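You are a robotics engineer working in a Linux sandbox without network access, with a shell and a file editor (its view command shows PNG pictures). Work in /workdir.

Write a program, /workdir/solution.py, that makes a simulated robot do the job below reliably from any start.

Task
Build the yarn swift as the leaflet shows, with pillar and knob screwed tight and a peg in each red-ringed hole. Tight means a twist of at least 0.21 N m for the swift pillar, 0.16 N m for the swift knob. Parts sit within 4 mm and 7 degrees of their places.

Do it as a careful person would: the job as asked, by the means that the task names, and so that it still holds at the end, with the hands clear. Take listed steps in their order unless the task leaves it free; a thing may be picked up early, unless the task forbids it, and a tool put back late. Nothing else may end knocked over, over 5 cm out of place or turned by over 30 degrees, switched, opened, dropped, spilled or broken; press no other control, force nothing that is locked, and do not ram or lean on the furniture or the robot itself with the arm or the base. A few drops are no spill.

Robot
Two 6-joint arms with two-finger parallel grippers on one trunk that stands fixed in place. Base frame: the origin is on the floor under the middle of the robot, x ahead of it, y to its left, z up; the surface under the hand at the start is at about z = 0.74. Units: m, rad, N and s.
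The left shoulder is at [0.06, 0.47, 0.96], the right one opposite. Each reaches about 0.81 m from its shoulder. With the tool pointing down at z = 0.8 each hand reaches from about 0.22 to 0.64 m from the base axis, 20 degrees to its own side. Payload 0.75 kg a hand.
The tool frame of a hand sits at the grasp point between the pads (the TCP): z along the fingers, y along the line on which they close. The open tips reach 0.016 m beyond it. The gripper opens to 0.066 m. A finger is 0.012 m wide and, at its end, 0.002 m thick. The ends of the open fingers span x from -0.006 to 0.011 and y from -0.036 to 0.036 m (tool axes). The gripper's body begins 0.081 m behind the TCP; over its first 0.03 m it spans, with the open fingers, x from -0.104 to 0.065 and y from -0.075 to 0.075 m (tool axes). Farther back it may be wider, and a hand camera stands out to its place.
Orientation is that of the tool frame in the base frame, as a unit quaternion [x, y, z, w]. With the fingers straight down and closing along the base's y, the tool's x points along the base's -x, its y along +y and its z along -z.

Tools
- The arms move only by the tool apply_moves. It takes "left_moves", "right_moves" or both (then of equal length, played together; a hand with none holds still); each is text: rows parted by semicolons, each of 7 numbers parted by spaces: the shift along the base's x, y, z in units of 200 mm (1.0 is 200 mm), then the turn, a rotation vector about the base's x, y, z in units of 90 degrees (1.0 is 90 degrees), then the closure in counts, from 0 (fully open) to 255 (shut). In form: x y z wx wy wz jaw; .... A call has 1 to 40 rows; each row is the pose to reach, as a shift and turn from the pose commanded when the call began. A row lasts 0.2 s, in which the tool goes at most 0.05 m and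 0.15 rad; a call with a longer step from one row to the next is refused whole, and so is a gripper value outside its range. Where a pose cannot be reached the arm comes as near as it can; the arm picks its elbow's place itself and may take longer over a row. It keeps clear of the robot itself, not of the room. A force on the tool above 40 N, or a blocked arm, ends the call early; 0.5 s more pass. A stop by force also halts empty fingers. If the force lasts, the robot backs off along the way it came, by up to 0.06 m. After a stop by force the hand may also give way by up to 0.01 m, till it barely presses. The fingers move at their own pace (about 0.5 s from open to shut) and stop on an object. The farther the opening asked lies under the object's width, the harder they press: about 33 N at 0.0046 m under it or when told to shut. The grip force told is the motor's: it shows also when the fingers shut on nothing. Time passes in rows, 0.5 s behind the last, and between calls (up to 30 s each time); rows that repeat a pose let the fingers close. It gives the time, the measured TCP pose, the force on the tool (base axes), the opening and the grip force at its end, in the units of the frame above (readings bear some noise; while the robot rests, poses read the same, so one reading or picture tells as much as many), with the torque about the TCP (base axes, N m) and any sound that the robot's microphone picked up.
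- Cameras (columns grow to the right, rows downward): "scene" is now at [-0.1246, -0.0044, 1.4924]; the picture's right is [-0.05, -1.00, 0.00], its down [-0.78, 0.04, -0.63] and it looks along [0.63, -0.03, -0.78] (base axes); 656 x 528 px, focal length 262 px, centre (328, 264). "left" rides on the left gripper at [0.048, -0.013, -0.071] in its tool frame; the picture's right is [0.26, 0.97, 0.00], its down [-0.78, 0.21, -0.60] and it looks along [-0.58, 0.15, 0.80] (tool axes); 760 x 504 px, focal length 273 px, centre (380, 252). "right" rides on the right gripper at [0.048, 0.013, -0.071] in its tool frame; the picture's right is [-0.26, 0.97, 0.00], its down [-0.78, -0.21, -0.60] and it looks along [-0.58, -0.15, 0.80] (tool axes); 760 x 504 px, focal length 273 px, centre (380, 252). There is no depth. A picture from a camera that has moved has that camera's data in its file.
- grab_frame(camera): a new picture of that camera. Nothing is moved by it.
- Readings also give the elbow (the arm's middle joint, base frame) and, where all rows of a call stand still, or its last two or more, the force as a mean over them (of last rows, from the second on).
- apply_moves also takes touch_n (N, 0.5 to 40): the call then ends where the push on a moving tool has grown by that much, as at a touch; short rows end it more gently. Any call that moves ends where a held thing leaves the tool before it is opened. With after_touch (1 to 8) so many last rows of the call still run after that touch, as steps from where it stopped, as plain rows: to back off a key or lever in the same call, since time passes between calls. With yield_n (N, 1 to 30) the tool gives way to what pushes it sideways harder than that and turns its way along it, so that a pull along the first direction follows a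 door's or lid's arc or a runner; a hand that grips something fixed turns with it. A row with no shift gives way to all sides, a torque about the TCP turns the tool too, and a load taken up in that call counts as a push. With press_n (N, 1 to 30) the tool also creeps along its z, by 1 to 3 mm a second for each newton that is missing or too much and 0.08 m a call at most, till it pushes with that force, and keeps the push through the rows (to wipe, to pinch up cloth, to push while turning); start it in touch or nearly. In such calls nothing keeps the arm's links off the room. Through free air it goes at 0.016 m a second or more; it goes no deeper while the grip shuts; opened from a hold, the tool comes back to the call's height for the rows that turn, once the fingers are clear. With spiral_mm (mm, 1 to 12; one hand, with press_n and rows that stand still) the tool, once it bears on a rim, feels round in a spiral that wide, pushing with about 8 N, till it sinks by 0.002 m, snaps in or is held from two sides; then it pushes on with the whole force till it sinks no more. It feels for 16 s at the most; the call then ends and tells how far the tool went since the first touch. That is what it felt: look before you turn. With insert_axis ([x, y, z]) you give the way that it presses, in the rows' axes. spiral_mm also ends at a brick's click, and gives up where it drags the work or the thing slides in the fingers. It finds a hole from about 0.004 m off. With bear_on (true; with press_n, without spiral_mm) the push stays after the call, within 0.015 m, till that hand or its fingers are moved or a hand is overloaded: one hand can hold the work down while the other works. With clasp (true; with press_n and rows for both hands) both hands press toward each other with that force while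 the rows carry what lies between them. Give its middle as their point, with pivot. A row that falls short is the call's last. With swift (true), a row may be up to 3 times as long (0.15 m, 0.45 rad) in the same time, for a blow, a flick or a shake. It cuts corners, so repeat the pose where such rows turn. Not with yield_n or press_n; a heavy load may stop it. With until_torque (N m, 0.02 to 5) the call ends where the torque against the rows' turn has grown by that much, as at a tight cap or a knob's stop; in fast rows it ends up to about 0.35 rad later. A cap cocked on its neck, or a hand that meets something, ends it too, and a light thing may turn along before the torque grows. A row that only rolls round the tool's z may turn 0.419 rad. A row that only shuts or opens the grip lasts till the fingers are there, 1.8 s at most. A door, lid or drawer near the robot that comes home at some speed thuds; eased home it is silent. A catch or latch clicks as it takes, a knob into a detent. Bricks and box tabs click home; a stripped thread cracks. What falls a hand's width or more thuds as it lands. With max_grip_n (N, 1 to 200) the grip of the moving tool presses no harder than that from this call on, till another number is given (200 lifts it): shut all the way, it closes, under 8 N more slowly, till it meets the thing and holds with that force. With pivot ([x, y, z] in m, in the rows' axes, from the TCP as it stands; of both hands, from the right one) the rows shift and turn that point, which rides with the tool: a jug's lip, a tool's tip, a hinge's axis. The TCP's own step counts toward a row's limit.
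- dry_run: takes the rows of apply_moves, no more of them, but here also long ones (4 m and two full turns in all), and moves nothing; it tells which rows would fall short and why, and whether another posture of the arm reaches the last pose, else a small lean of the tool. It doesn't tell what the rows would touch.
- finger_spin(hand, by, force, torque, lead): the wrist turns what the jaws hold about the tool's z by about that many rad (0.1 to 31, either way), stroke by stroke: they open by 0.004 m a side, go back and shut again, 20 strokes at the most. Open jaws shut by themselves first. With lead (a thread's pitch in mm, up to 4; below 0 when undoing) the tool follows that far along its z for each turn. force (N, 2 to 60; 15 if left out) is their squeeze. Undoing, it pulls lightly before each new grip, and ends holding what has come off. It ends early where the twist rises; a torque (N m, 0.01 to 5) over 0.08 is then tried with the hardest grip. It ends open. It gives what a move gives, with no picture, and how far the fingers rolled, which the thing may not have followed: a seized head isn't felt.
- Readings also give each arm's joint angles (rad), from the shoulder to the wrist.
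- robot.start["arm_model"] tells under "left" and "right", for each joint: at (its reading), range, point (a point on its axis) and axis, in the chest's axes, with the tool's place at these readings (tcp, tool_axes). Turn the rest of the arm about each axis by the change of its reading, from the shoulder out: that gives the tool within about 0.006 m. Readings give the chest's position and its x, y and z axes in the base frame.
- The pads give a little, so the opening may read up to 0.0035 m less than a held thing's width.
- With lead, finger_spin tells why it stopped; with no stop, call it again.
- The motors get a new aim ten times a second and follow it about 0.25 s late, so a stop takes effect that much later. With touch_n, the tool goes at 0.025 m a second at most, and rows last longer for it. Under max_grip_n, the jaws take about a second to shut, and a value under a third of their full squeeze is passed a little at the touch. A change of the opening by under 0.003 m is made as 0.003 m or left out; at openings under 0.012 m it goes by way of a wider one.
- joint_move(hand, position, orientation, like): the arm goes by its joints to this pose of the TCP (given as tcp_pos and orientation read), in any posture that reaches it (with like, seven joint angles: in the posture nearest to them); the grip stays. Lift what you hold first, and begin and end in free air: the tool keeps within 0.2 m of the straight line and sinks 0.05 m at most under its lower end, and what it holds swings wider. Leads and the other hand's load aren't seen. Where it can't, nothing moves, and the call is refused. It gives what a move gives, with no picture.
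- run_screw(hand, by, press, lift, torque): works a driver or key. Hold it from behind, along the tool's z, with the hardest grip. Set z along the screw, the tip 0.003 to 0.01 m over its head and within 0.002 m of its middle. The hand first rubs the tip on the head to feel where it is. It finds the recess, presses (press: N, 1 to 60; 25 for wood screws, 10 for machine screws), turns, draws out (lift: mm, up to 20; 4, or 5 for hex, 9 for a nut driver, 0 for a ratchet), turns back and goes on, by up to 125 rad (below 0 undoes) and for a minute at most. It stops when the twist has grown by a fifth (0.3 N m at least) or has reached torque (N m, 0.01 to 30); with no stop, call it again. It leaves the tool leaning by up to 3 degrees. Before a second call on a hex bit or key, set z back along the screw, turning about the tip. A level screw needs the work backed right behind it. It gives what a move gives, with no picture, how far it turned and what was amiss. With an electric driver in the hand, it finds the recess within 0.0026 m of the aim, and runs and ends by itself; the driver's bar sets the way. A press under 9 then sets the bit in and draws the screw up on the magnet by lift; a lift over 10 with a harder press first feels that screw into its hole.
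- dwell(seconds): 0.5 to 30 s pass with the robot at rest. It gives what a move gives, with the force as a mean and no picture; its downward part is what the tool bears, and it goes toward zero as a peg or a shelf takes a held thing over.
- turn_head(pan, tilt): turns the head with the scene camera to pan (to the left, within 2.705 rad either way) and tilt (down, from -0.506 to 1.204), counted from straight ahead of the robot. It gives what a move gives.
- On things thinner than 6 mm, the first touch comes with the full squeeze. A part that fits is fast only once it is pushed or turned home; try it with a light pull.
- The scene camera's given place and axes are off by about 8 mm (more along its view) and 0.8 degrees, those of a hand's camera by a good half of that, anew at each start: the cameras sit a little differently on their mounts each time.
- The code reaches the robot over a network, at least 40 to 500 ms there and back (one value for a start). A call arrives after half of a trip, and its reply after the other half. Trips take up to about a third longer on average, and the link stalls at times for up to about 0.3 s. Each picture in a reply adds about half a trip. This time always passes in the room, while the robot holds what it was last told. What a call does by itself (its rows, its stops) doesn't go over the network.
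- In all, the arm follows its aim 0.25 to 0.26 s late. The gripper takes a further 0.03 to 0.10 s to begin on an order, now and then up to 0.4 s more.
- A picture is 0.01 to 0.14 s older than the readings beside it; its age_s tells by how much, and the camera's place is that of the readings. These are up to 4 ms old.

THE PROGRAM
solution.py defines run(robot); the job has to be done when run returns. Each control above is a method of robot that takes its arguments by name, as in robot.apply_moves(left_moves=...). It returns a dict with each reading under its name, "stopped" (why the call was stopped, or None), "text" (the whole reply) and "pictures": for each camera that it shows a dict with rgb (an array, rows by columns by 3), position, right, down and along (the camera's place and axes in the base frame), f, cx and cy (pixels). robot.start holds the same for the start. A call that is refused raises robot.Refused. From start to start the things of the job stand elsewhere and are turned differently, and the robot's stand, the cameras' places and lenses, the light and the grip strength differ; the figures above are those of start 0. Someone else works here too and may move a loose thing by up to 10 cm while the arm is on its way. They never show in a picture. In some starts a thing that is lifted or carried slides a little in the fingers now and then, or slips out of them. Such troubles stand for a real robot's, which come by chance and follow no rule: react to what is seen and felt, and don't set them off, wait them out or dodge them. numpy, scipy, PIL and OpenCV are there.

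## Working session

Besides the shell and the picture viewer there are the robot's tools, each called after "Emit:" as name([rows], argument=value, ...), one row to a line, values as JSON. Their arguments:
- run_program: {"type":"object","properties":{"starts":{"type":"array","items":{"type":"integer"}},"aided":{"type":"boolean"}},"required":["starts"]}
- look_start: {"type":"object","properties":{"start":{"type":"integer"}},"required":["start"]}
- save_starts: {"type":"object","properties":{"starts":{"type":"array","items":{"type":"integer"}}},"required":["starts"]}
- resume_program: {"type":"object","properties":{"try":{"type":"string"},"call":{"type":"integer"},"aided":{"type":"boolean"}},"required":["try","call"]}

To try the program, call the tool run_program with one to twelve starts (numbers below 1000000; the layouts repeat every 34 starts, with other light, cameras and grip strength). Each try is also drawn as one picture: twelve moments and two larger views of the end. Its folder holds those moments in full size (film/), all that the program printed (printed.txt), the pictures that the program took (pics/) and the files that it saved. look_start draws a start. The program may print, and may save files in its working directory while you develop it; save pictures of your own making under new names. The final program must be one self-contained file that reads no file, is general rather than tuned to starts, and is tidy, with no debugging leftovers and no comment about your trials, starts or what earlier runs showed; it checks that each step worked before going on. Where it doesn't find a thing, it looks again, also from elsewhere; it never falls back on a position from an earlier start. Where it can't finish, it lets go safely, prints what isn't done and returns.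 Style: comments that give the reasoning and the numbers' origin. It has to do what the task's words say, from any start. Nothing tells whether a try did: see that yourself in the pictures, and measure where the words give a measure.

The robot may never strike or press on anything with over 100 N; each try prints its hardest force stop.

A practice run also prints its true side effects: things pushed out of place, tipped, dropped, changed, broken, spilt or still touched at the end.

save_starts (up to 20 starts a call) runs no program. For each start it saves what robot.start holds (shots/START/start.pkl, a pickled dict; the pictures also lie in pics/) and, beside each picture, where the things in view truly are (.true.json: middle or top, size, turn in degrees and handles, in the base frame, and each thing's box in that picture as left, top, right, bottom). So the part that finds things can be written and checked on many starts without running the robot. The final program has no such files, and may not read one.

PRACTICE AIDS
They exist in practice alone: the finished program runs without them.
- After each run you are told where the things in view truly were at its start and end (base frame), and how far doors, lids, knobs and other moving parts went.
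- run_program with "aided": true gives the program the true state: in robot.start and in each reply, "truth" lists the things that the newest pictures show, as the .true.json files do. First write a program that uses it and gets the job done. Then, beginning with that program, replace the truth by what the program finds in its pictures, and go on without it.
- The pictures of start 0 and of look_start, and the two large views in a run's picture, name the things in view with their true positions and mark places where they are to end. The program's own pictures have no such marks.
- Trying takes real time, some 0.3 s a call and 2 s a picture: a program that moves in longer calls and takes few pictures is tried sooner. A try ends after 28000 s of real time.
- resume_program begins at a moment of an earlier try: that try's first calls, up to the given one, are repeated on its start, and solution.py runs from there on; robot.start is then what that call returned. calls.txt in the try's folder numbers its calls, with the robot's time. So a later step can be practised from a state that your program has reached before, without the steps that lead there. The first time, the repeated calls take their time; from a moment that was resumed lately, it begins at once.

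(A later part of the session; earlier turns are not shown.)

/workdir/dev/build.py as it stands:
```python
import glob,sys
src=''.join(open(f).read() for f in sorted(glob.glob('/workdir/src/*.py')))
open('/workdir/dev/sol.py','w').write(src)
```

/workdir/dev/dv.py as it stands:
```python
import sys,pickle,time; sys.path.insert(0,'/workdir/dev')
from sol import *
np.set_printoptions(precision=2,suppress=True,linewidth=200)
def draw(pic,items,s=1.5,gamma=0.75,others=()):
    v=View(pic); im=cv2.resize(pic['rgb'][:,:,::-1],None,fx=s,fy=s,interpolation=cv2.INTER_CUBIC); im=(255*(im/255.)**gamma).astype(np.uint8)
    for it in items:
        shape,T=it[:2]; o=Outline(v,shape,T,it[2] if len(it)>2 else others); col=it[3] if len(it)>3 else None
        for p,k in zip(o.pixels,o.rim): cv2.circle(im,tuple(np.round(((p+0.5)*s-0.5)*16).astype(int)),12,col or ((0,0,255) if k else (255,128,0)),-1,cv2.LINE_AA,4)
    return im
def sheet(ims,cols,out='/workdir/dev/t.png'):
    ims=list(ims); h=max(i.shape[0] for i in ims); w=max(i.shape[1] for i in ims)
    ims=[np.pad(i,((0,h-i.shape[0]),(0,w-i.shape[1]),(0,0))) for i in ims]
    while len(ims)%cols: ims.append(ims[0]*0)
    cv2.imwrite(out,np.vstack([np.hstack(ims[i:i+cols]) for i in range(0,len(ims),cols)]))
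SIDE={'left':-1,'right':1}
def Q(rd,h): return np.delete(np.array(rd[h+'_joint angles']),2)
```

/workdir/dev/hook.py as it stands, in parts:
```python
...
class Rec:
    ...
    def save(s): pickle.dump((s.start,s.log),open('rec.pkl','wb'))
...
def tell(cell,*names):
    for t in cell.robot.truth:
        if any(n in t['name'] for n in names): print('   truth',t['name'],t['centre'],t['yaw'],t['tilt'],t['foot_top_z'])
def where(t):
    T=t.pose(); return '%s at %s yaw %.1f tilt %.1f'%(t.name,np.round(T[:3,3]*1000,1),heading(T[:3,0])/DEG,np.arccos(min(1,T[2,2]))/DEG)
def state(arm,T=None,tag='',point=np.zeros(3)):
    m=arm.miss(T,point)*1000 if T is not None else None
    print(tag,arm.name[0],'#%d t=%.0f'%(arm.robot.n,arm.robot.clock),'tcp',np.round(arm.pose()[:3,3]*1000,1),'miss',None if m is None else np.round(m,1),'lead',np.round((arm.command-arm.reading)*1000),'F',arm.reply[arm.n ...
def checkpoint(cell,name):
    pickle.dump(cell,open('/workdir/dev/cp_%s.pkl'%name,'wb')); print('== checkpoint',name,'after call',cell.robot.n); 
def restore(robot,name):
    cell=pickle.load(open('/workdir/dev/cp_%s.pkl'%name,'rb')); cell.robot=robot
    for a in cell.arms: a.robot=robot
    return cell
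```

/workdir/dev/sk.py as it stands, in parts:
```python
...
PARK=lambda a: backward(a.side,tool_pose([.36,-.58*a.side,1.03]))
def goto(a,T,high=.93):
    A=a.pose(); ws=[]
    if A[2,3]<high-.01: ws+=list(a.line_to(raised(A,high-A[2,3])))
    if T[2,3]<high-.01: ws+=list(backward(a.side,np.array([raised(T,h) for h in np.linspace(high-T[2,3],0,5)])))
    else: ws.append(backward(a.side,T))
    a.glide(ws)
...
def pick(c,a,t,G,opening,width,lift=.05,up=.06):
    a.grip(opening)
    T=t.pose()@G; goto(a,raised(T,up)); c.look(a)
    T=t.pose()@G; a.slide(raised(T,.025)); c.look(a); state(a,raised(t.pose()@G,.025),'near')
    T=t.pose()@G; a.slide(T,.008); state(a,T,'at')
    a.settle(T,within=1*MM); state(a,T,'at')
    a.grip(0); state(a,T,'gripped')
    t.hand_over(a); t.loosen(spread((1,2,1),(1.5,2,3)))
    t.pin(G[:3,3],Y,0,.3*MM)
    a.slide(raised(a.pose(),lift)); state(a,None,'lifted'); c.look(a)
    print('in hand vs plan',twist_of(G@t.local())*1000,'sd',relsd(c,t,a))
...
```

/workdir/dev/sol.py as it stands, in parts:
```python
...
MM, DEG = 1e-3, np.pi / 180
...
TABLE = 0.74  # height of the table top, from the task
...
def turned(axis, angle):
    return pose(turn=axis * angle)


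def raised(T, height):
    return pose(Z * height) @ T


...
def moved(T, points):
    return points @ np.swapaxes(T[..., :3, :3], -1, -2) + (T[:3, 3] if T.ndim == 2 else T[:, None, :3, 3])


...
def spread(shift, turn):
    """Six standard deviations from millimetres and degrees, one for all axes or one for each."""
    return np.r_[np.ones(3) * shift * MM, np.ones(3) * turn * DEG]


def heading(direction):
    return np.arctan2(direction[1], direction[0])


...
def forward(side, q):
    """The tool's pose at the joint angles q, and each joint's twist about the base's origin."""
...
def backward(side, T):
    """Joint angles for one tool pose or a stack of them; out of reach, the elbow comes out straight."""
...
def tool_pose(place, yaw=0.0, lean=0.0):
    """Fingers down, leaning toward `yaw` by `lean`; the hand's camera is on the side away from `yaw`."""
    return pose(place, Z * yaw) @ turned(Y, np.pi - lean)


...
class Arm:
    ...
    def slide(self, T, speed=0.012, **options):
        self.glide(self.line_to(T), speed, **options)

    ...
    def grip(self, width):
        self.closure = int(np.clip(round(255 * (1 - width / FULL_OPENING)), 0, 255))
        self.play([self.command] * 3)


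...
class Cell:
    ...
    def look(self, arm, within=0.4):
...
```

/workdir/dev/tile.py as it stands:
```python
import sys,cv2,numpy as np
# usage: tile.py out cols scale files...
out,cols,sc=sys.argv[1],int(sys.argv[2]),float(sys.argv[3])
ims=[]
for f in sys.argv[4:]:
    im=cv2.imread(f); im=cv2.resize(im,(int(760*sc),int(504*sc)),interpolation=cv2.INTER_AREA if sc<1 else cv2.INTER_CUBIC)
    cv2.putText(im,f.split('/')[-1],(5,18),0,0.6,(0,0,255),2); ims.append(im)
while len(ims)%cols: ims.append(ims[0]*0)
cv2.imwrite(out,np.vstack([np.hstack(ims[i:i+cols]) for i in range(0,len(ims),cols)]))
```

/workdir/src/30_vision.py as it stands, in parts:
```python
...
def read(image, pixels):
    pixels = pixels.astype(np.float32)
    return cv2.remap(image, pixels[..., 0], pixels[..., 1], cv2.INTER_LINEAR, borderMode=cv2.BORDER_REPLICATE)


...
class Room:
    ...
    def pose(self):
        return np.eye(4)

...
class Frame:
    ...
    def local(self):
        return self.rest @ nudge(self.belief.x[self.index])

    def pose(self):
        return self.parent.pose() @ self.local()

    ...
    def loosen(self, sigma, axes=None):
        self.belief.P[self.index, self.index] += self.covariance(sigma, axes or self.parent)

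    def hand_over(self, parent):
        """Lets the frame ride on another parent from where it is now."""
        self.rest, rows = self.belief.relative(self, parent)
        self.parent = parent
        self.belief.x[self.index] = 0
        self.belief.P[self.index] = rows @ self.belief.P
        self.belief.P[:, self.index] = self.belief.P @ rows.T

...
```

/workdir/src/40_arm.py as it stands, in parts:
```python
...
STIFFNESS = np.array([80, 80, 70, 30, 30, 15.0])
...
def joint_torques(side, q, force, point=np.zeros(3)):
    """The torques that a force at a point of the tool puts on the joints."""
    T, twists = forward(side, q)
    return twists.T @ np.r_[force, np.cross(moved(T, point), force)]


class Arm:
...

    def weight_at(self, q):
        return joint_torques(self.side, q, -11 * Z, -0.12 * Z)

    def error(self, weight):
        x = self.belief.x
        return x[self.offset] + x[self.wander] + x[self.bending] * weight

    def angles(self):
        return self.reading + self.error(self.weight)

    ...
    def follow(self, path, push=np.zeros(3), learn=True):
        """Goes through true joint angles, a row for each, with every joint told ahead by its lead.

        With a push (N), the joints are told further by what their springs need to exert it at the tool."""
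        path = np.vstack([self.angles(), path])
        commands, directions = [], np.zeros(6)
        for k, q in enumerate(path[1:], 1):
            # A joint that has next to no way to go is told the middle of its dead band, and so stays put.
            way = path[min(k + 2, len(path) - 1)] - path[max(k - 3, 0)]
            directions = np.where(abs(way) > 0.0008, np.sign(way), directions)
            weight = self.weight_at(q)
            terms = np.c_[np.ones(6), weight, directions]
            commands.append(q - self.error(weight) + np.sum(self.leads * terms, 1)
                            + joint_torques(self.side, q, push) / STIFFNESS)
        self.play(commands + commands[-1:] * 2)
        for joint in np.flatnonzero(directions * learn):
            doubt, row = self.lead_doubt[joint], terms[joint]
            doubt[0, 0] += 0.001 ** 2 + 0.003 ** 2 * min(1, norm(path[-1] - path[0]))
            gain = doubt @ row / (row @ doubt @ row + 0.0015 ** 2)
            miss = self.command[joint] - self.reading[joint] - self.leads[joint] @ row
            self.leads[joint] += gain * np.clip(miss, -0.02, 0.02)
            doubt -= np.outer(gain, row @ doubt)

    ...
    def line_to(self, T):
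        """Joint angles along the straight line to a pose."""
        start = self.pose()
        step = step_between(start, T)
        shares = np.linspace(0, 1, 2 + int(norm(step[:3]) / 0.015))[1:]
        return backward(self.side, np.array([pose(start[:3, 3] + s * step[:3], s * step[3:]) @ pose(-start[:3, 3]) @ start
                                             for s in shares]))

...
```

```bash
cd /workdir; cat runs/011_start5/printed.txt | head -30; ls runs/011_start5/ov; python3 dev/tile.py dev/t.png 3 0.8 runs/011_start5/ov/0{15,17,21,23,28,33}.jpg
```

```text
   look 4 r lower arm s0.81 c0.95 z2.5 d9.8 | upper arm s0.99 c0.86 z1.2 d1.9 | cross foot s0.99 c1.00 z1.3 d0.6
   look 6 r studded foot s0.95 c0.86 z1.5 d4.5 | lower arm s0.95 c0.89 z3.5 d4.5 | upper arm s0.99 c0.78 z0.8 d0.4 | peg 4 s1.00 c0.88 z0.6 d1.6 | knob s0.77 c0.77 z0.8 d1.5
   look 9 l studded foot s0.95 c0.96 z1.0 d4.9 | knob s0.84 c0.99 z0.6 d0.6 | bearing ring s0.76 c0.88 z1.1 d1.5
   look 11 l peg block s0.97 c0.98 z0.9 d1.6 | peg 2 s0.93 c0.94 z0.6 d1.4 | peg 3 s0.88 c0.94 z0.5 d1.0 | peg 1 s0.93 c0.93 z0.4 d0.4 | peg 4 s0.92 c0.94 z1.1 d1.3 | pillar s0.86 c0.96 z0.5 d0.8 | knob s0.78 c1.00 z0.4 d0.5
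   look 15 r upper arm s0.98 c0.85 z3.5 d4.8 | cross foot s0.99 c1.00 z1.4 d0.5 | lower arm s0.90 c0.70 z0.6 d0.3
   look 17 r upper arm s0.99 c0.82 z1.5 d0.6 | cross foot s0.99 c1.00 z1.6 d0.6 | **lower arm s1.00 c0.47 z0.8 d0.3
near r #17 t=38 tcp [ 497.6 -467.6  787.8] miss [-0.7  0.9  0.1 -3.8  1.7 -1.1] lead [ 6. -8.  1.  4. -3.  8.] F [-0.8, -1.8, 2.4] T [-0.01, 0.1, 0.08] w 0.052
at r #18 t=41 tcp [ 496.6 -466.3  762.8] miss [ 0.3 -0.5  0.1  0.4  1.5  0.9] lead [ 4. -6. -2.  1.  0.  3.] F [0.0, -0.9, 1.3] T [0.01, 0.06, 0.02] w 0.052
at r #18 t=41 tcp [ 496.6 -466.3  762.8] miss [ 0.3 -0.5  0.1  0.4  1.5  0.9] lead [ 4. -6. -2.  1.  0.  3.] F [0.0, -0.9, 1.3] T [0.01, 0.06, 0.02] w 0.052
gripped r #19 t=43 tcp [ 496.5 -466.3  762.6] miss [ 0.5 -0.4  0.2  1.4  0.9 -0.1] lead [ 4. -7. -2.  3.  0.  3.] F [1.2, -1.4, 3.9] T [0.07, 0.05, 0.06] w 0.0354
lifted r #20 t=45 tcp [ 491.5 -465.8  804.6] miss None lead [  0. -36. -18.  -0.   4.  -1.] F [0.2, 0.1, -4.7] T [0.01, -0.11, 0.02] w 0.0354
   look 21 r cross foot s0.98 c1.00 z0.6 d0.5 | upper arm s0.98 c0.80 z0.9 d0.4 | lower arm s0.92 c0.65 z0.4 d0.1
in hand vs plan [ 0.48  0.16  0.57  7.86 -5.97 -1.04] sd [0.25 0.28 0.31 9.05 3.26 3.02]
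   truth cross foot [0.456, -0.478, 0.794] 20.0 179 [0.782, 0.807]
== checkpoint a after call 21
   look 23 r cross foot s0.84 c1.00 z0.4 d0.1 | studded foot s0.97 c0.99 z4.6 d4.1 | lower arm s0.97 c0.89 z0.8 d0.4 | **knob s0.61 c0.79 z1.1 d0.5
over r #23 t=52 tcp [415.6 -13.1 831.6] miss [  7.1  -0.9   0.6  -3.  -29.   -6.4] lead [  1. -10. -27.   1.   1.   3.] F [-6.5, -8.1, -1.9] T [-0.05, 0.02, 0.08] w 0.0354
   look 25 r cross foot s0.96 c1.00 z0.4 d0.1 | studded foot s1.00 c1.00 z1.6 d0.7 | **knob s0.63 c0.42 z0.6 d0.3
near r #25 t=55 tcp [425.2 -11.9 796.3] miss [ -2.5  -2.3  -2.  -11.6   4.1   1.7] lead [ -5. -15.  -8.  -5.   2.   6.] F [2.6, 2.7, -0.2] T [0.01, 0.03, 0.0] w 0.0354
sd [0.2  0.27 0.22 5.65 2.83 1.69]
near r #27 t=58 tcp [422.8 -14.2 789.8] miss [ 0.   0.3  0.4  1.5 -1.4  0.9] lead [  5. -39. -10.   3.  -2.   0.] F [-0.7, -1.2, -1.9] T [-0.01, -0.12, -0.02] w 0.0354
   look 28 r cross foot s0.95 c1.00 z0.3 d0.0 | studded foot s1.00 c0.99 z1.5 d0.4 | **knob s0.83 c0.23 z1.2 d0.6
near r #28 t=58 tcp [422.9 -14.1 790. ] miss [ 0.   0.2  0.1 -0.1  0.   1.1] lead [  5. -39. -10.   3.  -2.   0.] F [-0.7, -1.2, -1.9] T [-0.01, -0.12, -0.02] w 0.0354
   truth studded swift foot [0.387, -0.013, 0.757] 89.0 0 [0.74, 0.774]
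   truth cross foot [0.387, -0.014, 0.779] -1.0 179 [0.766, 0.791]
down 0.018 r #29 t=61 tcp [422.1 -14.7 779.9] miss [ 0.9  0.9  0.1  2.9 -4.2  1.3] lead [  0. -14. -13.  -1.  -4.  -4.] F [-5.0, -7.4, 0.2] T [-0.01, -0.05, 0.05] w 0.0354
down 0.008 r #30 t=63 tcp [423.7 -13.3 773. ] miss [-0.9 -0.7 -2.7 -3.5  2.7  1.4] lead [  1. -10. -10.  -1.  -2.  -0.] F [-0.8, -1.0, 2.6] T [-0.08, 0.19, 0.04] w 0.0354
down 0 r #31 t=66 tcp [423.  -13.7 763.9] miss [-0.1 -0.1 -1.8  0.4  0.2  0.6] lead [ -0. -13.  -9.   1.  -5.  -0.] F [-2.4, -3.5, 2.3] T [-0.03, 0.21, 0.03] w 0.0354
down -0.004 r #32 t=68 tcp [423.9 -12.6 762.3] miss [-1.1 -1.3 -4.  -4.6  4.1  0.6] lead [ 0. -9. -7.  1. -4. -4.] F [-5.3, -6.9, 4.6] T [0.06, -0.01, 0.0] w 0.0354
   look 33 r studded foot s0.93 c1.00 z4.0 d1.2 | cross foot s0.81 c1.00 z3.7 d0.2
004.jpg
006.jpg
009.jpg
011.jpg
015.jpg
017.jpg
021.jpg
023.jpg
025.jpg
028.jpg
033.jpg
036.jpg
```

View /workdir/dev/t.png

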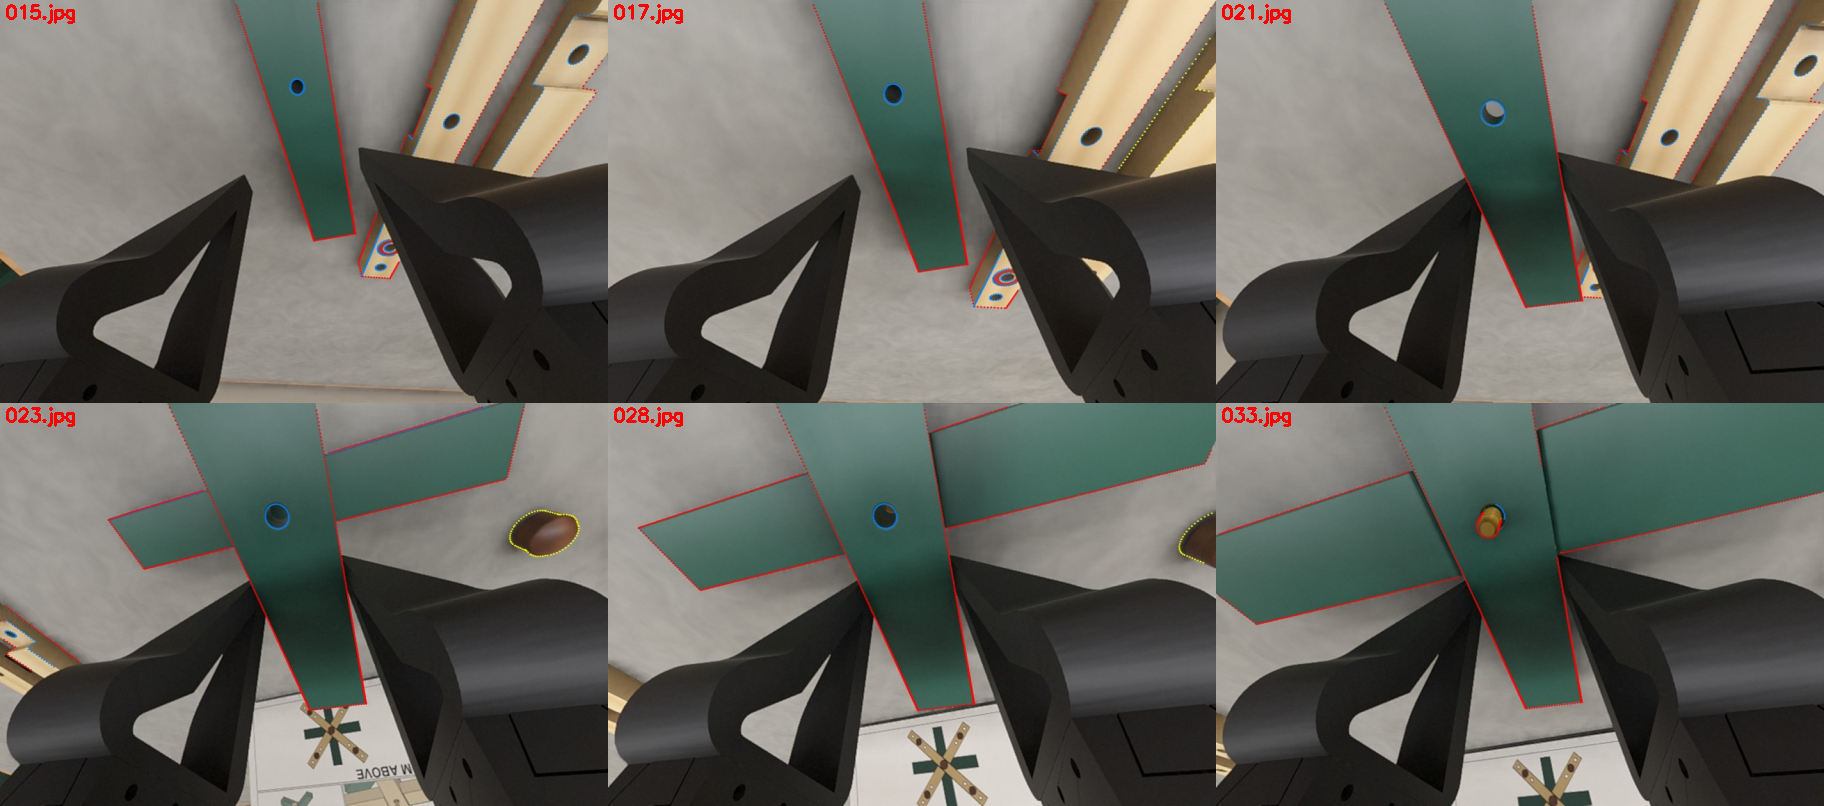

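```bash
cd /workdir; export OMP_NUM_THREADS=1
cat >> dev/sk.py <<'E'
def put(c,a,t,T,opening,up=.05):
    seat=lambda h: raised(T,h)@inv(t.local())
    goto(a,seat(up)); c.look(a); a.slide(seat(.008),.008); state(a,seat(.008),'above')
    a.slide(seat(-.001),.004,learn=False); state(a,seat(0),'down')
    t.hand_over(c.room); a.grip(opening); t.loosen(spread((2,2,1),2))
    a.slide(raised(a.pose(),up)); c.look(a); print(where(t))
def lying(x,y,yaw): return pose([x,y,TABLE+.015],Z*yaw)@turned(Y,88.8*DEG)
E
cat > solution.py <<'E'
import sys; sys.path.insert(0,'/workdir/dev')
from sk import *
def run(robot):
    robot=Rec(robot); robot.n=36
    try: go(robot)
    finally: robot.save()
def go(robot):
    c=restore(robot,'b'); L,R=c.arms
    c.cross.put(c.foot,turned(Z,-np.pi/2),spread((.3,.3,.1),(.3,.3,.7)))
    goto(R,forward(1,PARK(R))[0])
    p=c.pillar
    def side_grasp(lean,h=.022):
        P=p.pose(); return inv(P)@tool_pose(moved(P,Z*h)+Z*.006*np.cos(lean),heading(-P[:3,2]),lean)
    pick(c,L,p,side_grasp(0),.05,.03); tell(c,'pillar')
    put(c,L,p,lying(.33,.53,150*DEG),.05); tell(c,'pillar')
    P=p.pose(); G=inv(P)@tool_pose(moved(P,Z*.022),heading(-P[:3,2]),48*DEG)@pose([0,0,-.005])
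    pick(c,L,p,G,.05,.03); tell(c,'pillar')
    # upright, leaning toward -50 deg
    z=(inv(p.local()))[:3,2]; T=pose([.33,.25,TABLE],Z*(-60*DEG-heading(z)))
    L.slide(raised(L.pose(),.12)); 
    put(c,L,p,T,.05); tell(c,'pillar')
    P=p.pose(); G=inv(P)@tool_pose(moved(P,Z*.036),-50*DEG)
    pick(c,L,p,G,.05,.03,up=.08); tell(c,'pillar')
    checkpoint(c,'c')
E
```

```text
(no output)
```

Emit:
resume_program(try="runs/011_start5", call=36, aided=true)

```text
start 5: the program crashed; ended at 157 s after 30 calls; force stops 0; side effects: none; picture: runs/012_start5/film.png
truly, at the start (base frame, m): studded swift foot middle [0.387, -0.013, 0.757], turned 89.0 degrees; cross foot middle [0.462, -0.479, 0.751], turned 20.0 degrees; bearing ring middle [0.302, 0.141, 0.744], turned 3.0 degrees; swift arm middle [0.434, -0.327, 0.749], turned 2.0 degrees; swift arm middle [0.472, -0.384, 0.749], turned 0.0 degrees; yarn peg middle [0.4, 0.383, 0.793], turned -68.0 degrees; yarn peg middle [0.419, 0.336, 0.793], turned -68.0 degrees; yarn peg middle [0.437, 0.29, 0.793], turned -68.0 degrees; yarn peg middle [0.456, 0.243, 0.793], turned -68.0 degrees; swift pillar middle [0.306, 0.346, 0.756], turned -113.0 degrees; swift knob middle [0.454, 0.146, 0.752], turned -117.0 degrees; peg block middle [0.428, 0.313, 0.75], turned -68.0 degrees; leaflet middle [0.692, 0.068, 0.873], turned -84.0 degrees
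truly, at the end (base frame, m): 
 look 58 l pillar s0.81 c0.82 z1.7 d0.7 | peg block s0.99 c0.79 z0.9 d0.5
near l #58 t=124 tcp [302.4 535.9 782. ] miss [  1.1   1.3   1.3  51.8 -32.7 -43. ] lead [ 2. -6. -7. -3.  7.  6.] F [-1.2, -1.3, 2.2] T [0.04, 0.12, 0.01] w 0.0504
   !! call 62 apply_moves None {'left hand out of reach, approached as far as the arm can': "row 3 (row 3: the arm would meet the robot's body; short by 0.0 m and 0.07 rad)"}
   !! call 63 apply_moves None {'left hand out of reach, approached as far as the arm can': "row 3 (row 3: the arm would meet the robot's body; short by 0.0 m and 0.07 rad)"}
   !! call 64 apply_moves None {'left hand out of reach, approached as far as the arm can': "row 3 (row 3: the arm would meet the robot's body; short by 0.001 m and 0.07 rad)"}
   !! call 65 apply_moves None {'left hand out of reach, approached as far as the arm can': "row 3 (row 3: the arm would meet the robot's body; short by 0.0 m and 0.07 rad)"}
at l #65 t=156 tcp [302.9 536.2 776.6] miss [    0.6     1.    -18.4  1905.8 -1030.6 -1971.4] lead [  -2.   96.  -25.   78.   24. 3242.] F [-0.3, 0.6, 0.7] T [0.03, -0.03, -0.02] w 0.0504
Traceback (most recent call last):
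  File "solution.py", line 5, in run
    try: go(robot)
         ~~^^^^^^^
  File "solution.py", line 17, in go
    pick(c,L,p,G,.05,.03); tell(c,'pillar')
    ~~~~^^^^^^^^^^^^^^^^^
  File "/workdir/dev/sk.py", line 19, in pick
    a.settle(T,within=1*MM); state(a,T,'at')
    ~~~~~~~~^^^^^^^^^^^^^^^
  File "/workdir/dev/sol.py", line 735, in settle
    self.follow(self.line_to(T))
    ~~~~~~~~~~~^^^^^^^^^^^^^^^^^
  File "/workdir/dev/sol.py", line 690, in follow
    self.play(commands + commands[-1:] * 2)
    ~~~~~~~~~^^^^^^^^^^^^^^^^^^^^^^^^^^^^^^
  File "/workdir/dev/sol.py", line 671, in play
    self.note(self.robot.apply_moves(**{self.name + "_moves": text}))
              ~~~~~~~~~~~~~~~~~~~~~~^^^^^^^^^^^^^^^^^^^^^^^^^^^^^^^^
  File "/workdir/dev/hook.py", line 11, in call
    s.n+=1; out=f(**kw); s.log.append((name,kw,out))
                ~^^^^^^
Refused: row 1 steps farther than a row can; nothing moved
```

```bash
cd /workdir; cat runs/012_start5/printed.txt | head -40; grep -n "" runs/012_start5/calls.txt | tail -12 | cut -c1-200; python3 - <<'E'
import pickle,numpy as np
s,log=pickle.load(open('runs/012_start5/rec.pkl','rb'))
for n,kw,r in log[-9:]:
    print(n,r.get('left_joint angles'),r.get('left_tcp_pos'))
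print([ (j['range']) for j in pickle.load(open('shots/5/start.pkl','rb'))['arm_model']['left']['joints']])
E
```

```text
   look 40 l peg block s1.00 c1.00 z1.5 d1.8 | pillar s0.85 c0.82 z1.0 d0.4 | **peg 2 s0.60 c0.87 z1.7 d0.8 | peg 3 s0.68 c0.92 z1.8 d0.4 | peg 4 s0.84 c0.98 z0.7 d0.4 | bearing ring s0.97 c0.61 z0.3 d0.2
   look 42 l peg block s0.98 c1.00 z0.7 d0.4 | pillar s0.86 c0.81 z1.3 d0.4 | peg 3 s0.75 c0.91 z1.2 d0.5 | **peg 4 s0.63 c0.97 z0.4 d0.2 | bearing ring s0.98 c0.60 z0.3 d0.1
near l #42 t=90 tcp [296.8 326.6 786.1] miss [ 0.  -0.5  0.2  0.9 -0.8  3.5] lead [-6. -4. -1.  1.  1. -4.] F [0.8, -1.3, 1.5] T [0.06, 0.05, 0.03] w 0.0499
at l #43 t=93 tcp [296.6 326.4 761.1] miss [ 0.2 -0.4  0.2  1.6 -0.7  2. ] lead [ 4. -4. -2. -6.  3. 13.] F [0.8, 0.4, 1.2] T [0.01, 0.04, -0.04] w 0.0499
at l #43 t=93 tcp [296.6 326.4 761.1] miss [ 0.2 -0.4  0.2  1.6 -0.7  2. ] lead [ 4. -4. -2. -6.  3. 13.] F [0.8, 0.4, 1.2] T [0.01, 0.04, -0.04] w 0.0499
gripped l #44 t=94 tcp [296.  327.2 760.6] miss [ 0.8 -1.1  0.7 -5.9 -1.  -1.8] lead [ 0. -6. -2.  8.  0. -7.] F [0.9, 1.0, 1.6] T [-0.05, 0.04, -0.01] w 0.0283
lifted l #45 t=97 tcp [295.3 328.2 809.4] miss None lead [ -1. -24. -10.   3.  -0.  -8.] F [-0.6, 0.1, -3.1] T [0.01, -0.08, 0.0] w 0.0283
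   look 46 l pillar s0.91 c0.85 z0.4 d0.3 | peg block s0.99 c1.00 z0.5 d0.5 | peg 2 s0.66 c0.86 z1.2 d0.7 | **peg 3 s0.65 c0.93 z0.5 d0.3 | peg 4 s0.67 c0.96 z0.4 d0.3 | bearing ring s0.97 c0.76 z0.1 d0.1
in hand vs plan [-0.87 -0.05 -0.48  2.13  6.92 -9.76] sd [ 0.29  0.2   0.23  3.21  3.71 20.31]
   look 48 l pillar s0.91 c0.88 z0.3 d0.0
above l #49 t=107 tcp [308.5 540.9 767.8] miss [ 2.   0.3  0.9  1.4 -8.7  2.3] lead [-4. -7. -2.  7. -2. -8.] F [-0.8, -1.2, 1.6] T [0.0, 0.06, 0.03] w 0.0283
down l #50 t=109 tcp [309.9 540.7 760.4] miss [ 0.6  0.5  0.4  2.8 -2.9 -4.7] lead [-0. -4. -6.  2. -7.  0.] F [-1.9, -1.3, 7.5] T [-0.04, 0.12, 0.0] w 0.0286
   look 53 l pillar s0.91 c0.88 z2.5 d5.3 | peg block s1.00 c1.00 z1.7 d1.9
pillar at [326.6 524.4 754.4] yaw -179.2 tilt 88.6
   look 56 l pillar s0.86 c0.94 z1.1 d0.8 | peg block s0.99 c0.85 z1.2 d0.6
   look 58 l pillar s0.81 c0.82 z1.7 d0.7 | peg block s0.99 c0.79 z0.9 d0.5
near l #58 t=124 tcp [302.4 535.9 782. ] miss [  1.1   1.3   1.3  51.8 -32.7 -43. ] lead [ 2. -6. -7. -3.  7.  6.] F [-1.2, -1.3, 2.2] T [0.04, 0.12, 0.01] w 0.0504
   !! call 62 apply_moves None {'left hand out of reach, approached as far as the arm can': "row 3 (row 3: the arm would meet the robot's body; short by 0.0 m and 0.07 rad)"}
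   !! call 63 apply_moves None {'left hand out of reach, approached as far as the arm can': "row 3 (row 3: the arm would meet the robot's body; short by 0.0 m and 0.07 rad)"}
   !! call 64 apply_moves None {'left hand out of reach, approached as far as the arm can': "row 3 (row 3: the arm would meet the robot's body; short by 0.001 m and 0.07 rad)"}
   !! call 65 apply_moves None {'left hand out of reach, approached as far as the arm can': "row 3 (row 3: the arm would meet the robot's body; short by 0.0 m and 0.07 rad)"}
at l #65 t=156 tcp [302.9 536.2 776.6] miss [    0.6     1.    -18.4  1905.8 -1030.6 -1971.4] lead [  -2.   96.  -25.   78.   24. 3242.] F [-0.3, 0.6, 0.7] T [0.03, -0.03, -0.02] w 0.0504
Traceback (most recent call last):
  File "solution.py", line 5, in run
    try: go(robot)
         ~~^^^^^^^
  File "solution.py", line 17, in go
    pick(c,L,p,G,.05,.03); tell(c,'pillar')
    ~~~~^^^^^^^^^^^^^^^^^
  File "/workdir/dev/sk.py", line 19, in pick
    a.settle(T,within=1*MM); state(a,T,'at')
    ~~~~~~~~^^^^^^^^^^^^^^^
  File "/workdir/dev/sol.py", line 735, in settle
    self.follow(self.line_to(T))
    ~~~~~~~~~~~^^^^^^^^^^^^^^^^^
  File "/workdir/dev/sol.py", line 690, in follow
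54:54 116.2 s apply_moves
55:55 120.8 s apply_moves
56:56 121.0 s grab_frame
57:57 123.7 s apply_moves
58:58 123.9 s grab_frame
59:59 133.3 s apply_moves
60:60 142.0 s apply_moves
61:61 150.8 s apply_moves
62:62 152.1 s apply_moves
63:63 153.5 s apply_moves
64:64 154.8 s apply_moves
65:65 156.2 s apply_moves
apply_moves [-0.874, 0.379, 0.0, 2.721, 1.723, 0.813, -3.046] [0.3027, 0.5366, 0.7809]
grab_frame None None
apply_moves [-0.874, 0.389, 0.0, 2.717, 1.724, 0.817, -2.103] [0.3028, 0.536, 0.7793]
apply_moves [-0.878, 0.4, 0.0, 2.717, 1.742, 0.819, -1.169] [0.3032, 0.5375, 0.7773]
apply_moves [-0.876, 0.412, 0.0, 2.716, 1.752, 0.822, -0.232] [0.3032, 0.5369, 0.7755]
apply_moves [-0.876, 0.412, 0.0, 2.716, 1.752, 0.822, -0.232] [0.3032, 0.5369, 0.7755]
apply_moves [-0.876, 0.412, 0.0, 2.716, 1.752, 0.822, -0.232] [0.3032, 0.5368, 0.7755]
apply_moves [-0.876, 0.412, 0.0, 2.716, 1.752, 0.822, -0.23] [0.3032, 0.5368, 0.7755]
apply_moves [-0.874, 0.412, 0.0, 2.716, 1.752, 0.822, -0.23] [0.3032, 0.5368, 0.7755]Traceback (most recent call last):
  File "<stdin>", line 5, in <module>
KeyError: 'joints'
```

View /workdir/runs/012_start5/film.png

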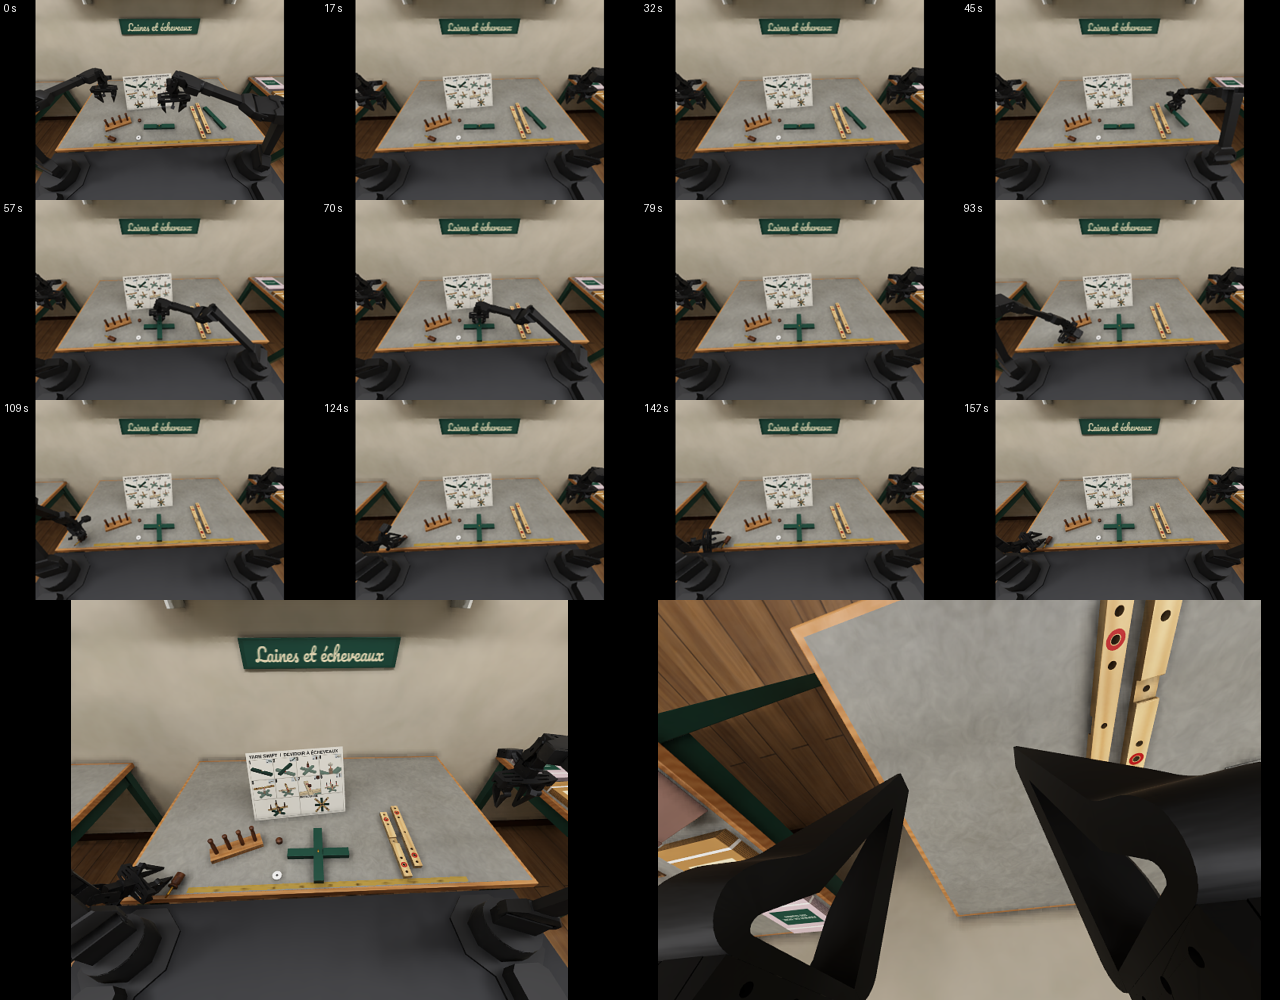

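```bash
cd /workdir; export OMP_NUM_THREADS=1
python3 - <<'E'
s=open('src/40_arm.py').read()
s=s.replace('''        return backward(self.side, np.array([pose(start[:3, 3] + s * step[:3], s * step[3:]) @ pose(-start[:3, 3]) @ start
                                             for s in shares]))''','''        poses = [pose(start[:3, 3] + s * step[:3], s * step[3:]) @ pose(-start[:3, 3]) @ start for s in shares]
        return np.unwrap(np.vstack([self.angles(), backward(self.side, np.array(poses))]), axis=0)[1:]''')
s=s.replace('''            commands.append(q - self.error(weight) + np.sum(self.leads * terms, 1)
                            + joint_torques(self.side, q, push) / STIFFNESS)''','''            sag = (joint_torques(self.side, q, push) - self.load_at(q)) / STIFFNESS
            commands.append(q - self.error(weight) + np.sum(self.leads * terms, 1) + sag)''')
s=s.replace("miss = self.command[joint] - self.reading[joint] - self.leads[joint] @ row","miss = self.command[joint] - self.reading[joint] - self.leads[joint] @ row - sag[joint]")
s=s.replace('''    def weight_at(self, q):
        return joint_torques(self.side, q, -11 * Z, -0.12 * Z)
''','''    def load_at(self, q):
        if self.held is None:
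            return np.zeros(6)
        return joint_torques(self.side, q, -self.held.weight * Z, moved(self.held.local(), self.held.shape.centre))

    def weight_at(self, q):
        return joint_torques(self.side, q, -11 * Z, -0.12 * Z) + self.load_at(q)
''')
open('src/40_arm.py','w').write(s)
s=open('dev/sk.py').read()
s=s.replace("t.hand_over(a); t.loosen","a.held=t; t.weight={'pillar':.35,'knob':.1,'bearing ring':.1}.get(t.name,.1 if 'peg' in t.name else 1.1); t.hand_over(a); t.loosen")
s=s.replace("t.hand_over(c.room); a.grip","a.held=None; t.hand_over(c.room); a.grip")
open('dev/sk.py','w').write(s)
s=open('solution.py').read()
s=s.replace("lying(.33,.53,150*DEG)","lying(.44,.56,160*DEG)").replace("Z*(-60*DEG-heading(z))","Z*(20*DEG-heading(z))").replace("[.33,.25,TABLE]","[.33,.23,TABLE]")
open('solution.py','w').write(s)
E
python3 dev/build.py; cd dev; python3 - <<'E'
from dv import *
print(backward(-1,tool_pose([.42,.567,.76],-20*DEG,48*DEG)),backward(-1,tool_pose([.33,.23,.765],200*DEG,-42*DEG)))
print(pickle.load(open('../shots/5/start.pkl','rb'))['arm_model']['left'])
E
```

```text
[-0.59  0.54  2.4   2.02  0.73 -2.89] [ 1.1   0.53  2.21 -1.25  0.78 -0.59]
{'at': [0.38921, 0.17488, 0.0, 1.52873, 0.0007, 1.4584, 0.38607], 'range': [[-3.05433, 3.05433], [-1.81514, 1.22173], [0.0, 0.0], [0.03491, 3.10669], [-3.05433, 3.05433], [-1.8326, 2.19911], [-3.05433, 3.05433]], 'point': [[0.06, 0.47, -0.048], [0.06, 0.47, 0.0], [0.06, 0.47, 0.0], [0.1625, 0.4279, 0.2851], [0.3459, 0.3527, 0.2586], [0.4377, 0.3151, 0.2454], [0.4357, 0.3159, 0.1406]], 'axis': [[0.0, 0.0, -1.0], [0.3795, 0.9252, 0.0], [0.0, 0.0, 0.0], [0.3795, 0.9252, 0.0], [-0.9171, 0.3761, 0.1324], [0.3794, 0.9252, -0.0007], [0.0191, -0.0071, 0.9998]], 'slides': [False, False, False, False, False, False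, False], 'tcp': [0.4339, 0.3165, 0.0456], 'tool_axes': [[-0.9998, 0.0022, 0.0183], [0.0023, 1.0, 0.007], [-0.0183, 0.0071, -0.9998]]}
```

Emit:
resume_program(try="runs/011_start5", call=36, aided=true)

```text
start 5: the program ran to its end; ended at 182 s after 48 calls; force stops 0; side effects: none; picture: runs/013_start5/film.png
truly, at the start (base frame, m): studded swift foot middle [0.387, -0.013, 0.757], turned 89.0 degrees; cross foot middle [0.462, -0.479, 0.751], turned 20.0 degrees; bearing ring middle [0.302, 0.141, 0.744], turned 3.0 degrees; swift arm middle [0.434, -0.327, 0.749], turned 2.0 degrees; swift arm middle [0.472, -0.384, 0.749], turned 0.0 degrees; yarn peg middle [0.4, 0.383, 0.793], turned -68.0 degrees; yarn peg middle [0.419, 0.336, 0.793], turned -68.0 degrees; yarn peg middle [0.437, 0.29, 0.793], turned -68.0 degrees; yarn peg middle [0.456, 0.243, 0.793], turned -68.0 degrees; swift pillar middle [0.306, 0.346, 0.756], turned -113.0 degrees; swift knob middle [0.454, 0.146, 0.752], turned -117.0 degrees; peg block middle [0.428, 0.313, 0.75], turned -68.0 degrees; leaflet middle [0.692, 0.068, 0.873], turned -84.0 degrees
truly, at the end (base frame, m): 
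 w 0.0283
   !! call 67 apply_moves None {'left hand out of reach, approached as far as the arm can': "row 14 (row 14: the arm would meet the robot's body; short by 0.005 m and 0.0 rad)"}
down l #67 t=148 tcp [328.5 226.2 823.1] miss [ -0.9   3.  -57.9   5.6  -6.7  14.7] lead [   8.  217.  -17. -191.  -86.  274.] F [0.3, -0.7, 0.9] T [0.02, 0.01, 0.04] w 0.0283
   look 70 l peg block s0.99 c1.00 z1.3 d1.1 | cross foot s1.00 c1.00 z0.7 d0.4 | **pillar s0.14 c0.40 z2.6 d4.0 | peg 3 s0.97 c0.94 z1.9 d0.8 | peg 4 s0.99 c0.95 z1.2 d0.4 | peg 2 s0.99 c0.91 z0.7 d0.3 | peg 1 s0.94 c0.93 z0.3 d0.1 | bearing ring s0.75 c0.96 z0.6 d0.3 | knob s0.85 c1.00 z0.8 d0.3
pillar at [330.7 226.9 797.8] yaw 20.7 tilt 0.5
   look 73 l peg block s0.98 c1.00 z0.6 d0.5 | studded foot s1.00 c1.00 z0.5 d0.3 | **pillar s0.40 c0.55 z2.2 d2.6 | peg 3 s0.97 c0.93 z1.3 d0.5 | peg 2 s0.98 c0.92 z0.4 d0.2 | peg 4 s1.00 c0.88 z0.1 d0.0 | peg 1 s0.99 c0.96 z0.5 d0.2 | bearing ring s0.85 c0.88 z0.3 d0.2 | knob s0.81 c1.00 z0.4 d0.2
   look 75 l peg block s0.99 c1.00 z0.7 d0.4 | studded foot s0.99 c0.98 z0.4 d0.2 | **pillar s0.25 c0.41 z1.8 d3.3 | cross foot s1.00 c1.00 z0.3 d0.1 | peg 2 s0.86 c0.92 z0.8 d0.3 | peg 3 s0.90 c0.91 z0.6 d0.2 | peg 1 s0.86 c0.94 z0.6 d0.2 | bearing ring s0.69 c0.64 z0.5 d0.2 | knob s0.77 c0.97 z0.2 d0.1
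near l #75 t=164 tcp [327.8 234.9 898.8] miss [  3.2  -7.8 -40.1 -45.5 -25.2   0.9] lead [  10.  124.   90.   -4. -234.   13.] F [0.3, -0.6, 1.3] T [0.08, 0.02, 0.0] w 0.0504
at l #76 t=169 tcp [320.6 238.1 866.1] miss [ 10.4 -11.  -32.4 -46.1 -42.6   1.1] lead [   6.  146.   65.   -2. -229.   12.] F [0.6, -1.0, 1.8] T [0.03, 0.05, 0.03] w 0.0504
at l #81 t=177 tcp [319.6 237.2 842.3] miss [ 11.4 -10.1  -8.6 -41.  -46.2  -5.1] lead [   6.  162.   41.   -1. -218.    9.] F [-0.1, -0.7, 1.0] T [0.05, -0.01, -0.01] w 0.0504
gripped l #82 t=178 tcp [320.  237.  841.9] miss [ 11.1  -9.9  -8.3 -40.3 -45.2  -3.6] lead [   6.  161.   41.   -0. -216.   11.] F [0.6, -1.2, 0.9] T [0.05, 0.03, 0.0] w 0.0
lifted l #83 t=181 tcp [316.6 240.5 893.7] miss None lead [   7.  104.   77.   -1. -223.   12.] F [-0.7, 0.1, -1.8] T [-0.05, -0.08, 0.03] w 0.0
   look 84 l **pillar s0.17 c0.35 z4.2 d8.9 | peg block s0.99 c1.00 z0.9 d0.6 | peg 2 s0.92 c0.93 z0.8 d0.3 | peg 3 s0.95 c0.93 z0.9 d0.3 | peg 1 s0.84 c0.95 z0.5 d0.2 | bearing ring s0.82 c0.78 z0.3 d0.1
in hand vs plan [  6.55 -16.01  -7.24 -49.09 -40.85  -2.23] sd [ 1.53  2.23  1.49 48.34 39.85 66.07]
== checkpoint c after call 84
```

```bash
cd /workdir; cat runs/013_start5/printed.txt | head -30 | cut -c1-260; python3 - <<'E'
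import pickle,numpy as np
s,log=pickle.load(open('runs/013_start5/rec.pkl','rb'))
for i,(n,kw,r) in enumerate(log):
    if n!='grab_frame' and 26<i<33: print(i+37,n,r.get('left_joint angles'),r.get('left_tcp_pos'),r.get('left_orientation'))
E
python3 dev/tile.py dev/t.png 3 0.8 runs/013_start5/ov/0{46,56,58,62,65,70}.jpg
```

```text
   look 40 l peg block s0.99 c1.00 z1.6 d1.8 | pillar s0.84 c0.82 z1.0 d0.4 | **peg 2 s0.61 c0.87 z1.7 d0.9 | peg 3 s0.69 c0.91 z1.8 d0.4 | peg 4 s0.87 c0.96 z0.7 d0.4 | bearing ring s0.97 c0.61 z0.3 d0.2
   look 42 l peg block s0.97 c1.00 z0.4 d0.2 | pillar s0.85 c0.82 z0.9 d0.2 | peg 3 s0.75 c0.88 z1.0 d0.5 | **peg 4 s0.57 c0.94 z0.3 d0.2 | bearing ring s0.97 c0.59 z0.3 d0.1
near l #42 t=90 tcp [296.8 326.3 785.9] miss [ 0.  -0.4  0.4  2.  -2.1  2.1] lead [-4. -5. -1. -2.  1.  2.] F [-0.4, -0.4, 1.8] T [0.06, 0.03, 0.02] w 0.0499
at l #43 t=93 tcp [297.1 326.8 761. ] miss [-0.2 -0.8  0.3 -0.   0.2 -0.9] lead [ 5. -5. -1. -4.  3. 11.] F [0.2, -0.5, 1.4] T [-0.01, 0.06, -0.03] w 0.0499
at l #43 t=93 tcp [297.1 326.8 761. ] miss [-0.2 -0.8  0.3 -0.   0.2 -0.9] lead [ 5. -5. -1. -4.  3. 11.] F [0.2, -0.5, 1.4] T [-0.01, 0.06, -0.03] w 0.0499
gripped l #44 t=94 tcp [296.  327.3 760.6] miss [ 0.8 -1.4  0.7 -6.6 -2.4 -6.7] lead [ 2. -6. -1.  6. -1. -7.] F [0.6, 0.3, 2.6] T [-0.05, 0.07, 0.03] w 0.0283
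lifted l #45 t=97 tcp [295.9 328.2 809.9] miss None lead [  1. -23. -12.   3.   3.  -6.] F [0.7, 1.0, -2.7] T [0.01, -0.02, -0.01] w 0.0283
   look 46 l pillar s0.90 c0.86 z0.3 d0.3 | peg block s0.98 c1.00 z0.7 d0.3 | **peg 2 s0.63 c0.83 z1.0 d0.7 | peg 3 s0.65 c0.91 z0.6 d0.4 | peg 4 s0.77 c0.94 z0.5 d0.3 | bearing ring s0.97 c0.77 z0.2 d0.1
in hand vs plan [-1.04  0.04 -1.02  4.79  7.34 -5.56] sd [ 0.29  0.2   0.23  3.21  3.66 20.57]
   look 48 l pillar s0.91 c0.81 z0.2 d0.0 | peg block s0.97 c0.93 z1.4 d1.5
above l #49 t=107 tcp [416.9 567.6 768.2] miss [ 1.4  0.3  0.4  3.3 -6.1  7.2] lead [-3. -8. -2. -2. -4.  2.] F [0.0, 0.4, 1.6] T [0.0, 0.08, 0.05] w 0.0283
down l #50 t=109 tcp [416.7 568.1 760.4] miss [ 1.7 -0.3  0.2  0.3 -7.6 -2.8] lead [  6.  -5.  -7.   1. -12.   5.] F [-4.8, -0.1, 5.4] T [0.01, 0.04, 0.0] w 0.0283
   look 53 l pillar s0.82 c0.88 z2.2 d4.3 | peg block s0.93 c0.88 z0.2 d0.1
pillar at [440.  564.1 754.4] yaw -150.7 tilt 88.5
   look 56 l pillar s0.81 c0.96 z1.2 d1.0 | peg block s0.97 c0.96 z1.3 d1.0
   look 58 l pillar s0.81 c0.76 z1.4 d0.5 | peg block s0.99 c0.75 z0.6 d0.3
near l #58 t=124 tcp [414.7 572.4 782.5] miss [ 1.1  0.9  0.8 -1.3 -0.5  3.9] lead [-1. -4. -9.  1.  7.  1.] F [-1.7, -0.7, 2.5] T [0.02, 0.08, -0.01] w 0.0504
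at l #59 t=127 tcp [415.5 573.  757.9] miss [ 0.4  0.4  0.5  4.2 -1.1  0.1] lead [-1. -6. -8.  4.  5. -4.] F [-1.0, -1.2, 2.9] T [0.07, 0.06, 0.04] w 0.0504
at l #59 t=127 tcp [415.5 573.  757.9] miss [ 0.4  0.4  0.5  4.2 -1.1  0.1] lead [-1. -6. -8.  4.  5. -4.] F [-1.0, -1.2, 2.9] T [0.07, 0.06, 0.04] w 0.0504
gripped l #60 t=129 tcp [415.9 573.4 757.9] miss [-0.  -0.1  0.5  2.4  0.4  1.2] lead [-1. -7. -6.  4.  4. -1.] F [-1.2, -1.1, 2.4] T [0.01, 0.09, 0.02] w 0.0283
lifted l #61 t=131 tcp [417.6 573.5 809.8] miss None lead [ -4. -24.  -0.  -5.   1.   8.] F [2.2, 1.3, -3.5] T [0.02, -0.1, -0.01] w 0.0283
   look 62 l pillar s0.86 c0.80 z0.8 d0.7 | peg block s0.97 c0.97 z0.5 d0.1
in hand vs plan [ -0.72   0.19   0.59  12.46   1.62 -19.54] sd [ 0.25  0.21  0.26  3.47  2.8  26.24]
   !! call 64 apply_moves None {'left hand out of reach, approached as far as the arm can': "row 29 (row 29: the arm would meet the robot's body; short by 0.005 m and 0.0 rad)"}
   look 65 l pillar s0.94 c0.79 z0.5 d0.1 | peg block s0.97 c1.00 z2.4 d1.8 | studded foot s0.97 c1.00 z1.4 d0.6 | cross foot s1.00 c1.00 z1.0 d0.5 | peg 3 s1.00 c0.69 z0.3 d0.1 | peg 4 s0.98 c0.83 z0.6 d0.2 | knob s0.85 c0.78 z0.4 d0.2
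   !! call 66 apply_moves None {'left hand out of reach, approached as far as the arm can': "row 2 (row 2: the arm would meet the robot's body; short by 0.007 m and 0.0 rad)"}
above l #66 t=144 tcp [328.8 229.7 823.4] miss [ -1.2  -0.5 -50.2  -2.8   0.5   3.8] lead [   6.  172.  -12. -148.  -75.  215.] F [0.2, -0.5, 1.8] T [0.06, 0.0, 0.03] w 0.0283
   !! call 67 apply_moves None {'left hand out of reach, approached as far as the arm can': "row 14 (row 14: the arm would meet the robot's body; short by 0.005 m and 0.0 rad)"}
down l #67 t=148 tcp [328.5 226.2 823.1] miss [ -0.9   3.  -57.9   5.6  -6.7  14.7] lead [   8.  217.  -17. -191.  -86.  274.] F [0.3, -0.7, 0.9] T [0.02, 0.01, 0.04] w 0.0283
   look 70 l peg block s0.99 c1.00 z1.3 d1.1 | cross foot s1.00 c1.00 z0.7 d0.4 | **pillar s0.14 c0.40 z2.6 d4.0 | peg 3 s0.97 c0.94 z1.9 d0.8 | peg 4 s0.99 c0.95 z1.2 d0.4 | peg 2 s0.99 c0.91 z0.7 d0.3 | peg 1 s0.94 c0.93 z0.3 d0.1 | bearing ring s0.75 c0.96 
64 apply_moves [1.105, 0.332, 0.0, 2.217, -1.063, 0.824, -0.838] [0.3269, 0.2248, 0.8234] [0.924, 0.166, 0.34, -0.054]
66 apply_moves [1.105, 0.332, 0.0, 2.217, -1.065, 0.824, -0.838] [0.3267, 0.225, 0.8232] [0.924, 0.165, 0.34, -0.053]
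67 apply_moves [1.105, 0.33, 0.0, 2.213, -1.061, 0.812, -0.848] [0.3264, 0.2214, 0.8229] [0.927, 0.161, 0.336, -0.049]
68 apply_moves [1.107, 0.335, 0.0, 2.213, -1.061, 0.815, -0.846] [0.326, 0.2226, 0.822] [0.926, 0.161, 0.337, -0.052]
69 apply_moves [1.105, 0.066, 0.0, 2.117, -0.848, 1.023, -1.227] [0.3291, 0.2192, 0.9308] [0.926, 0.152, 0.341, -0.05]
```

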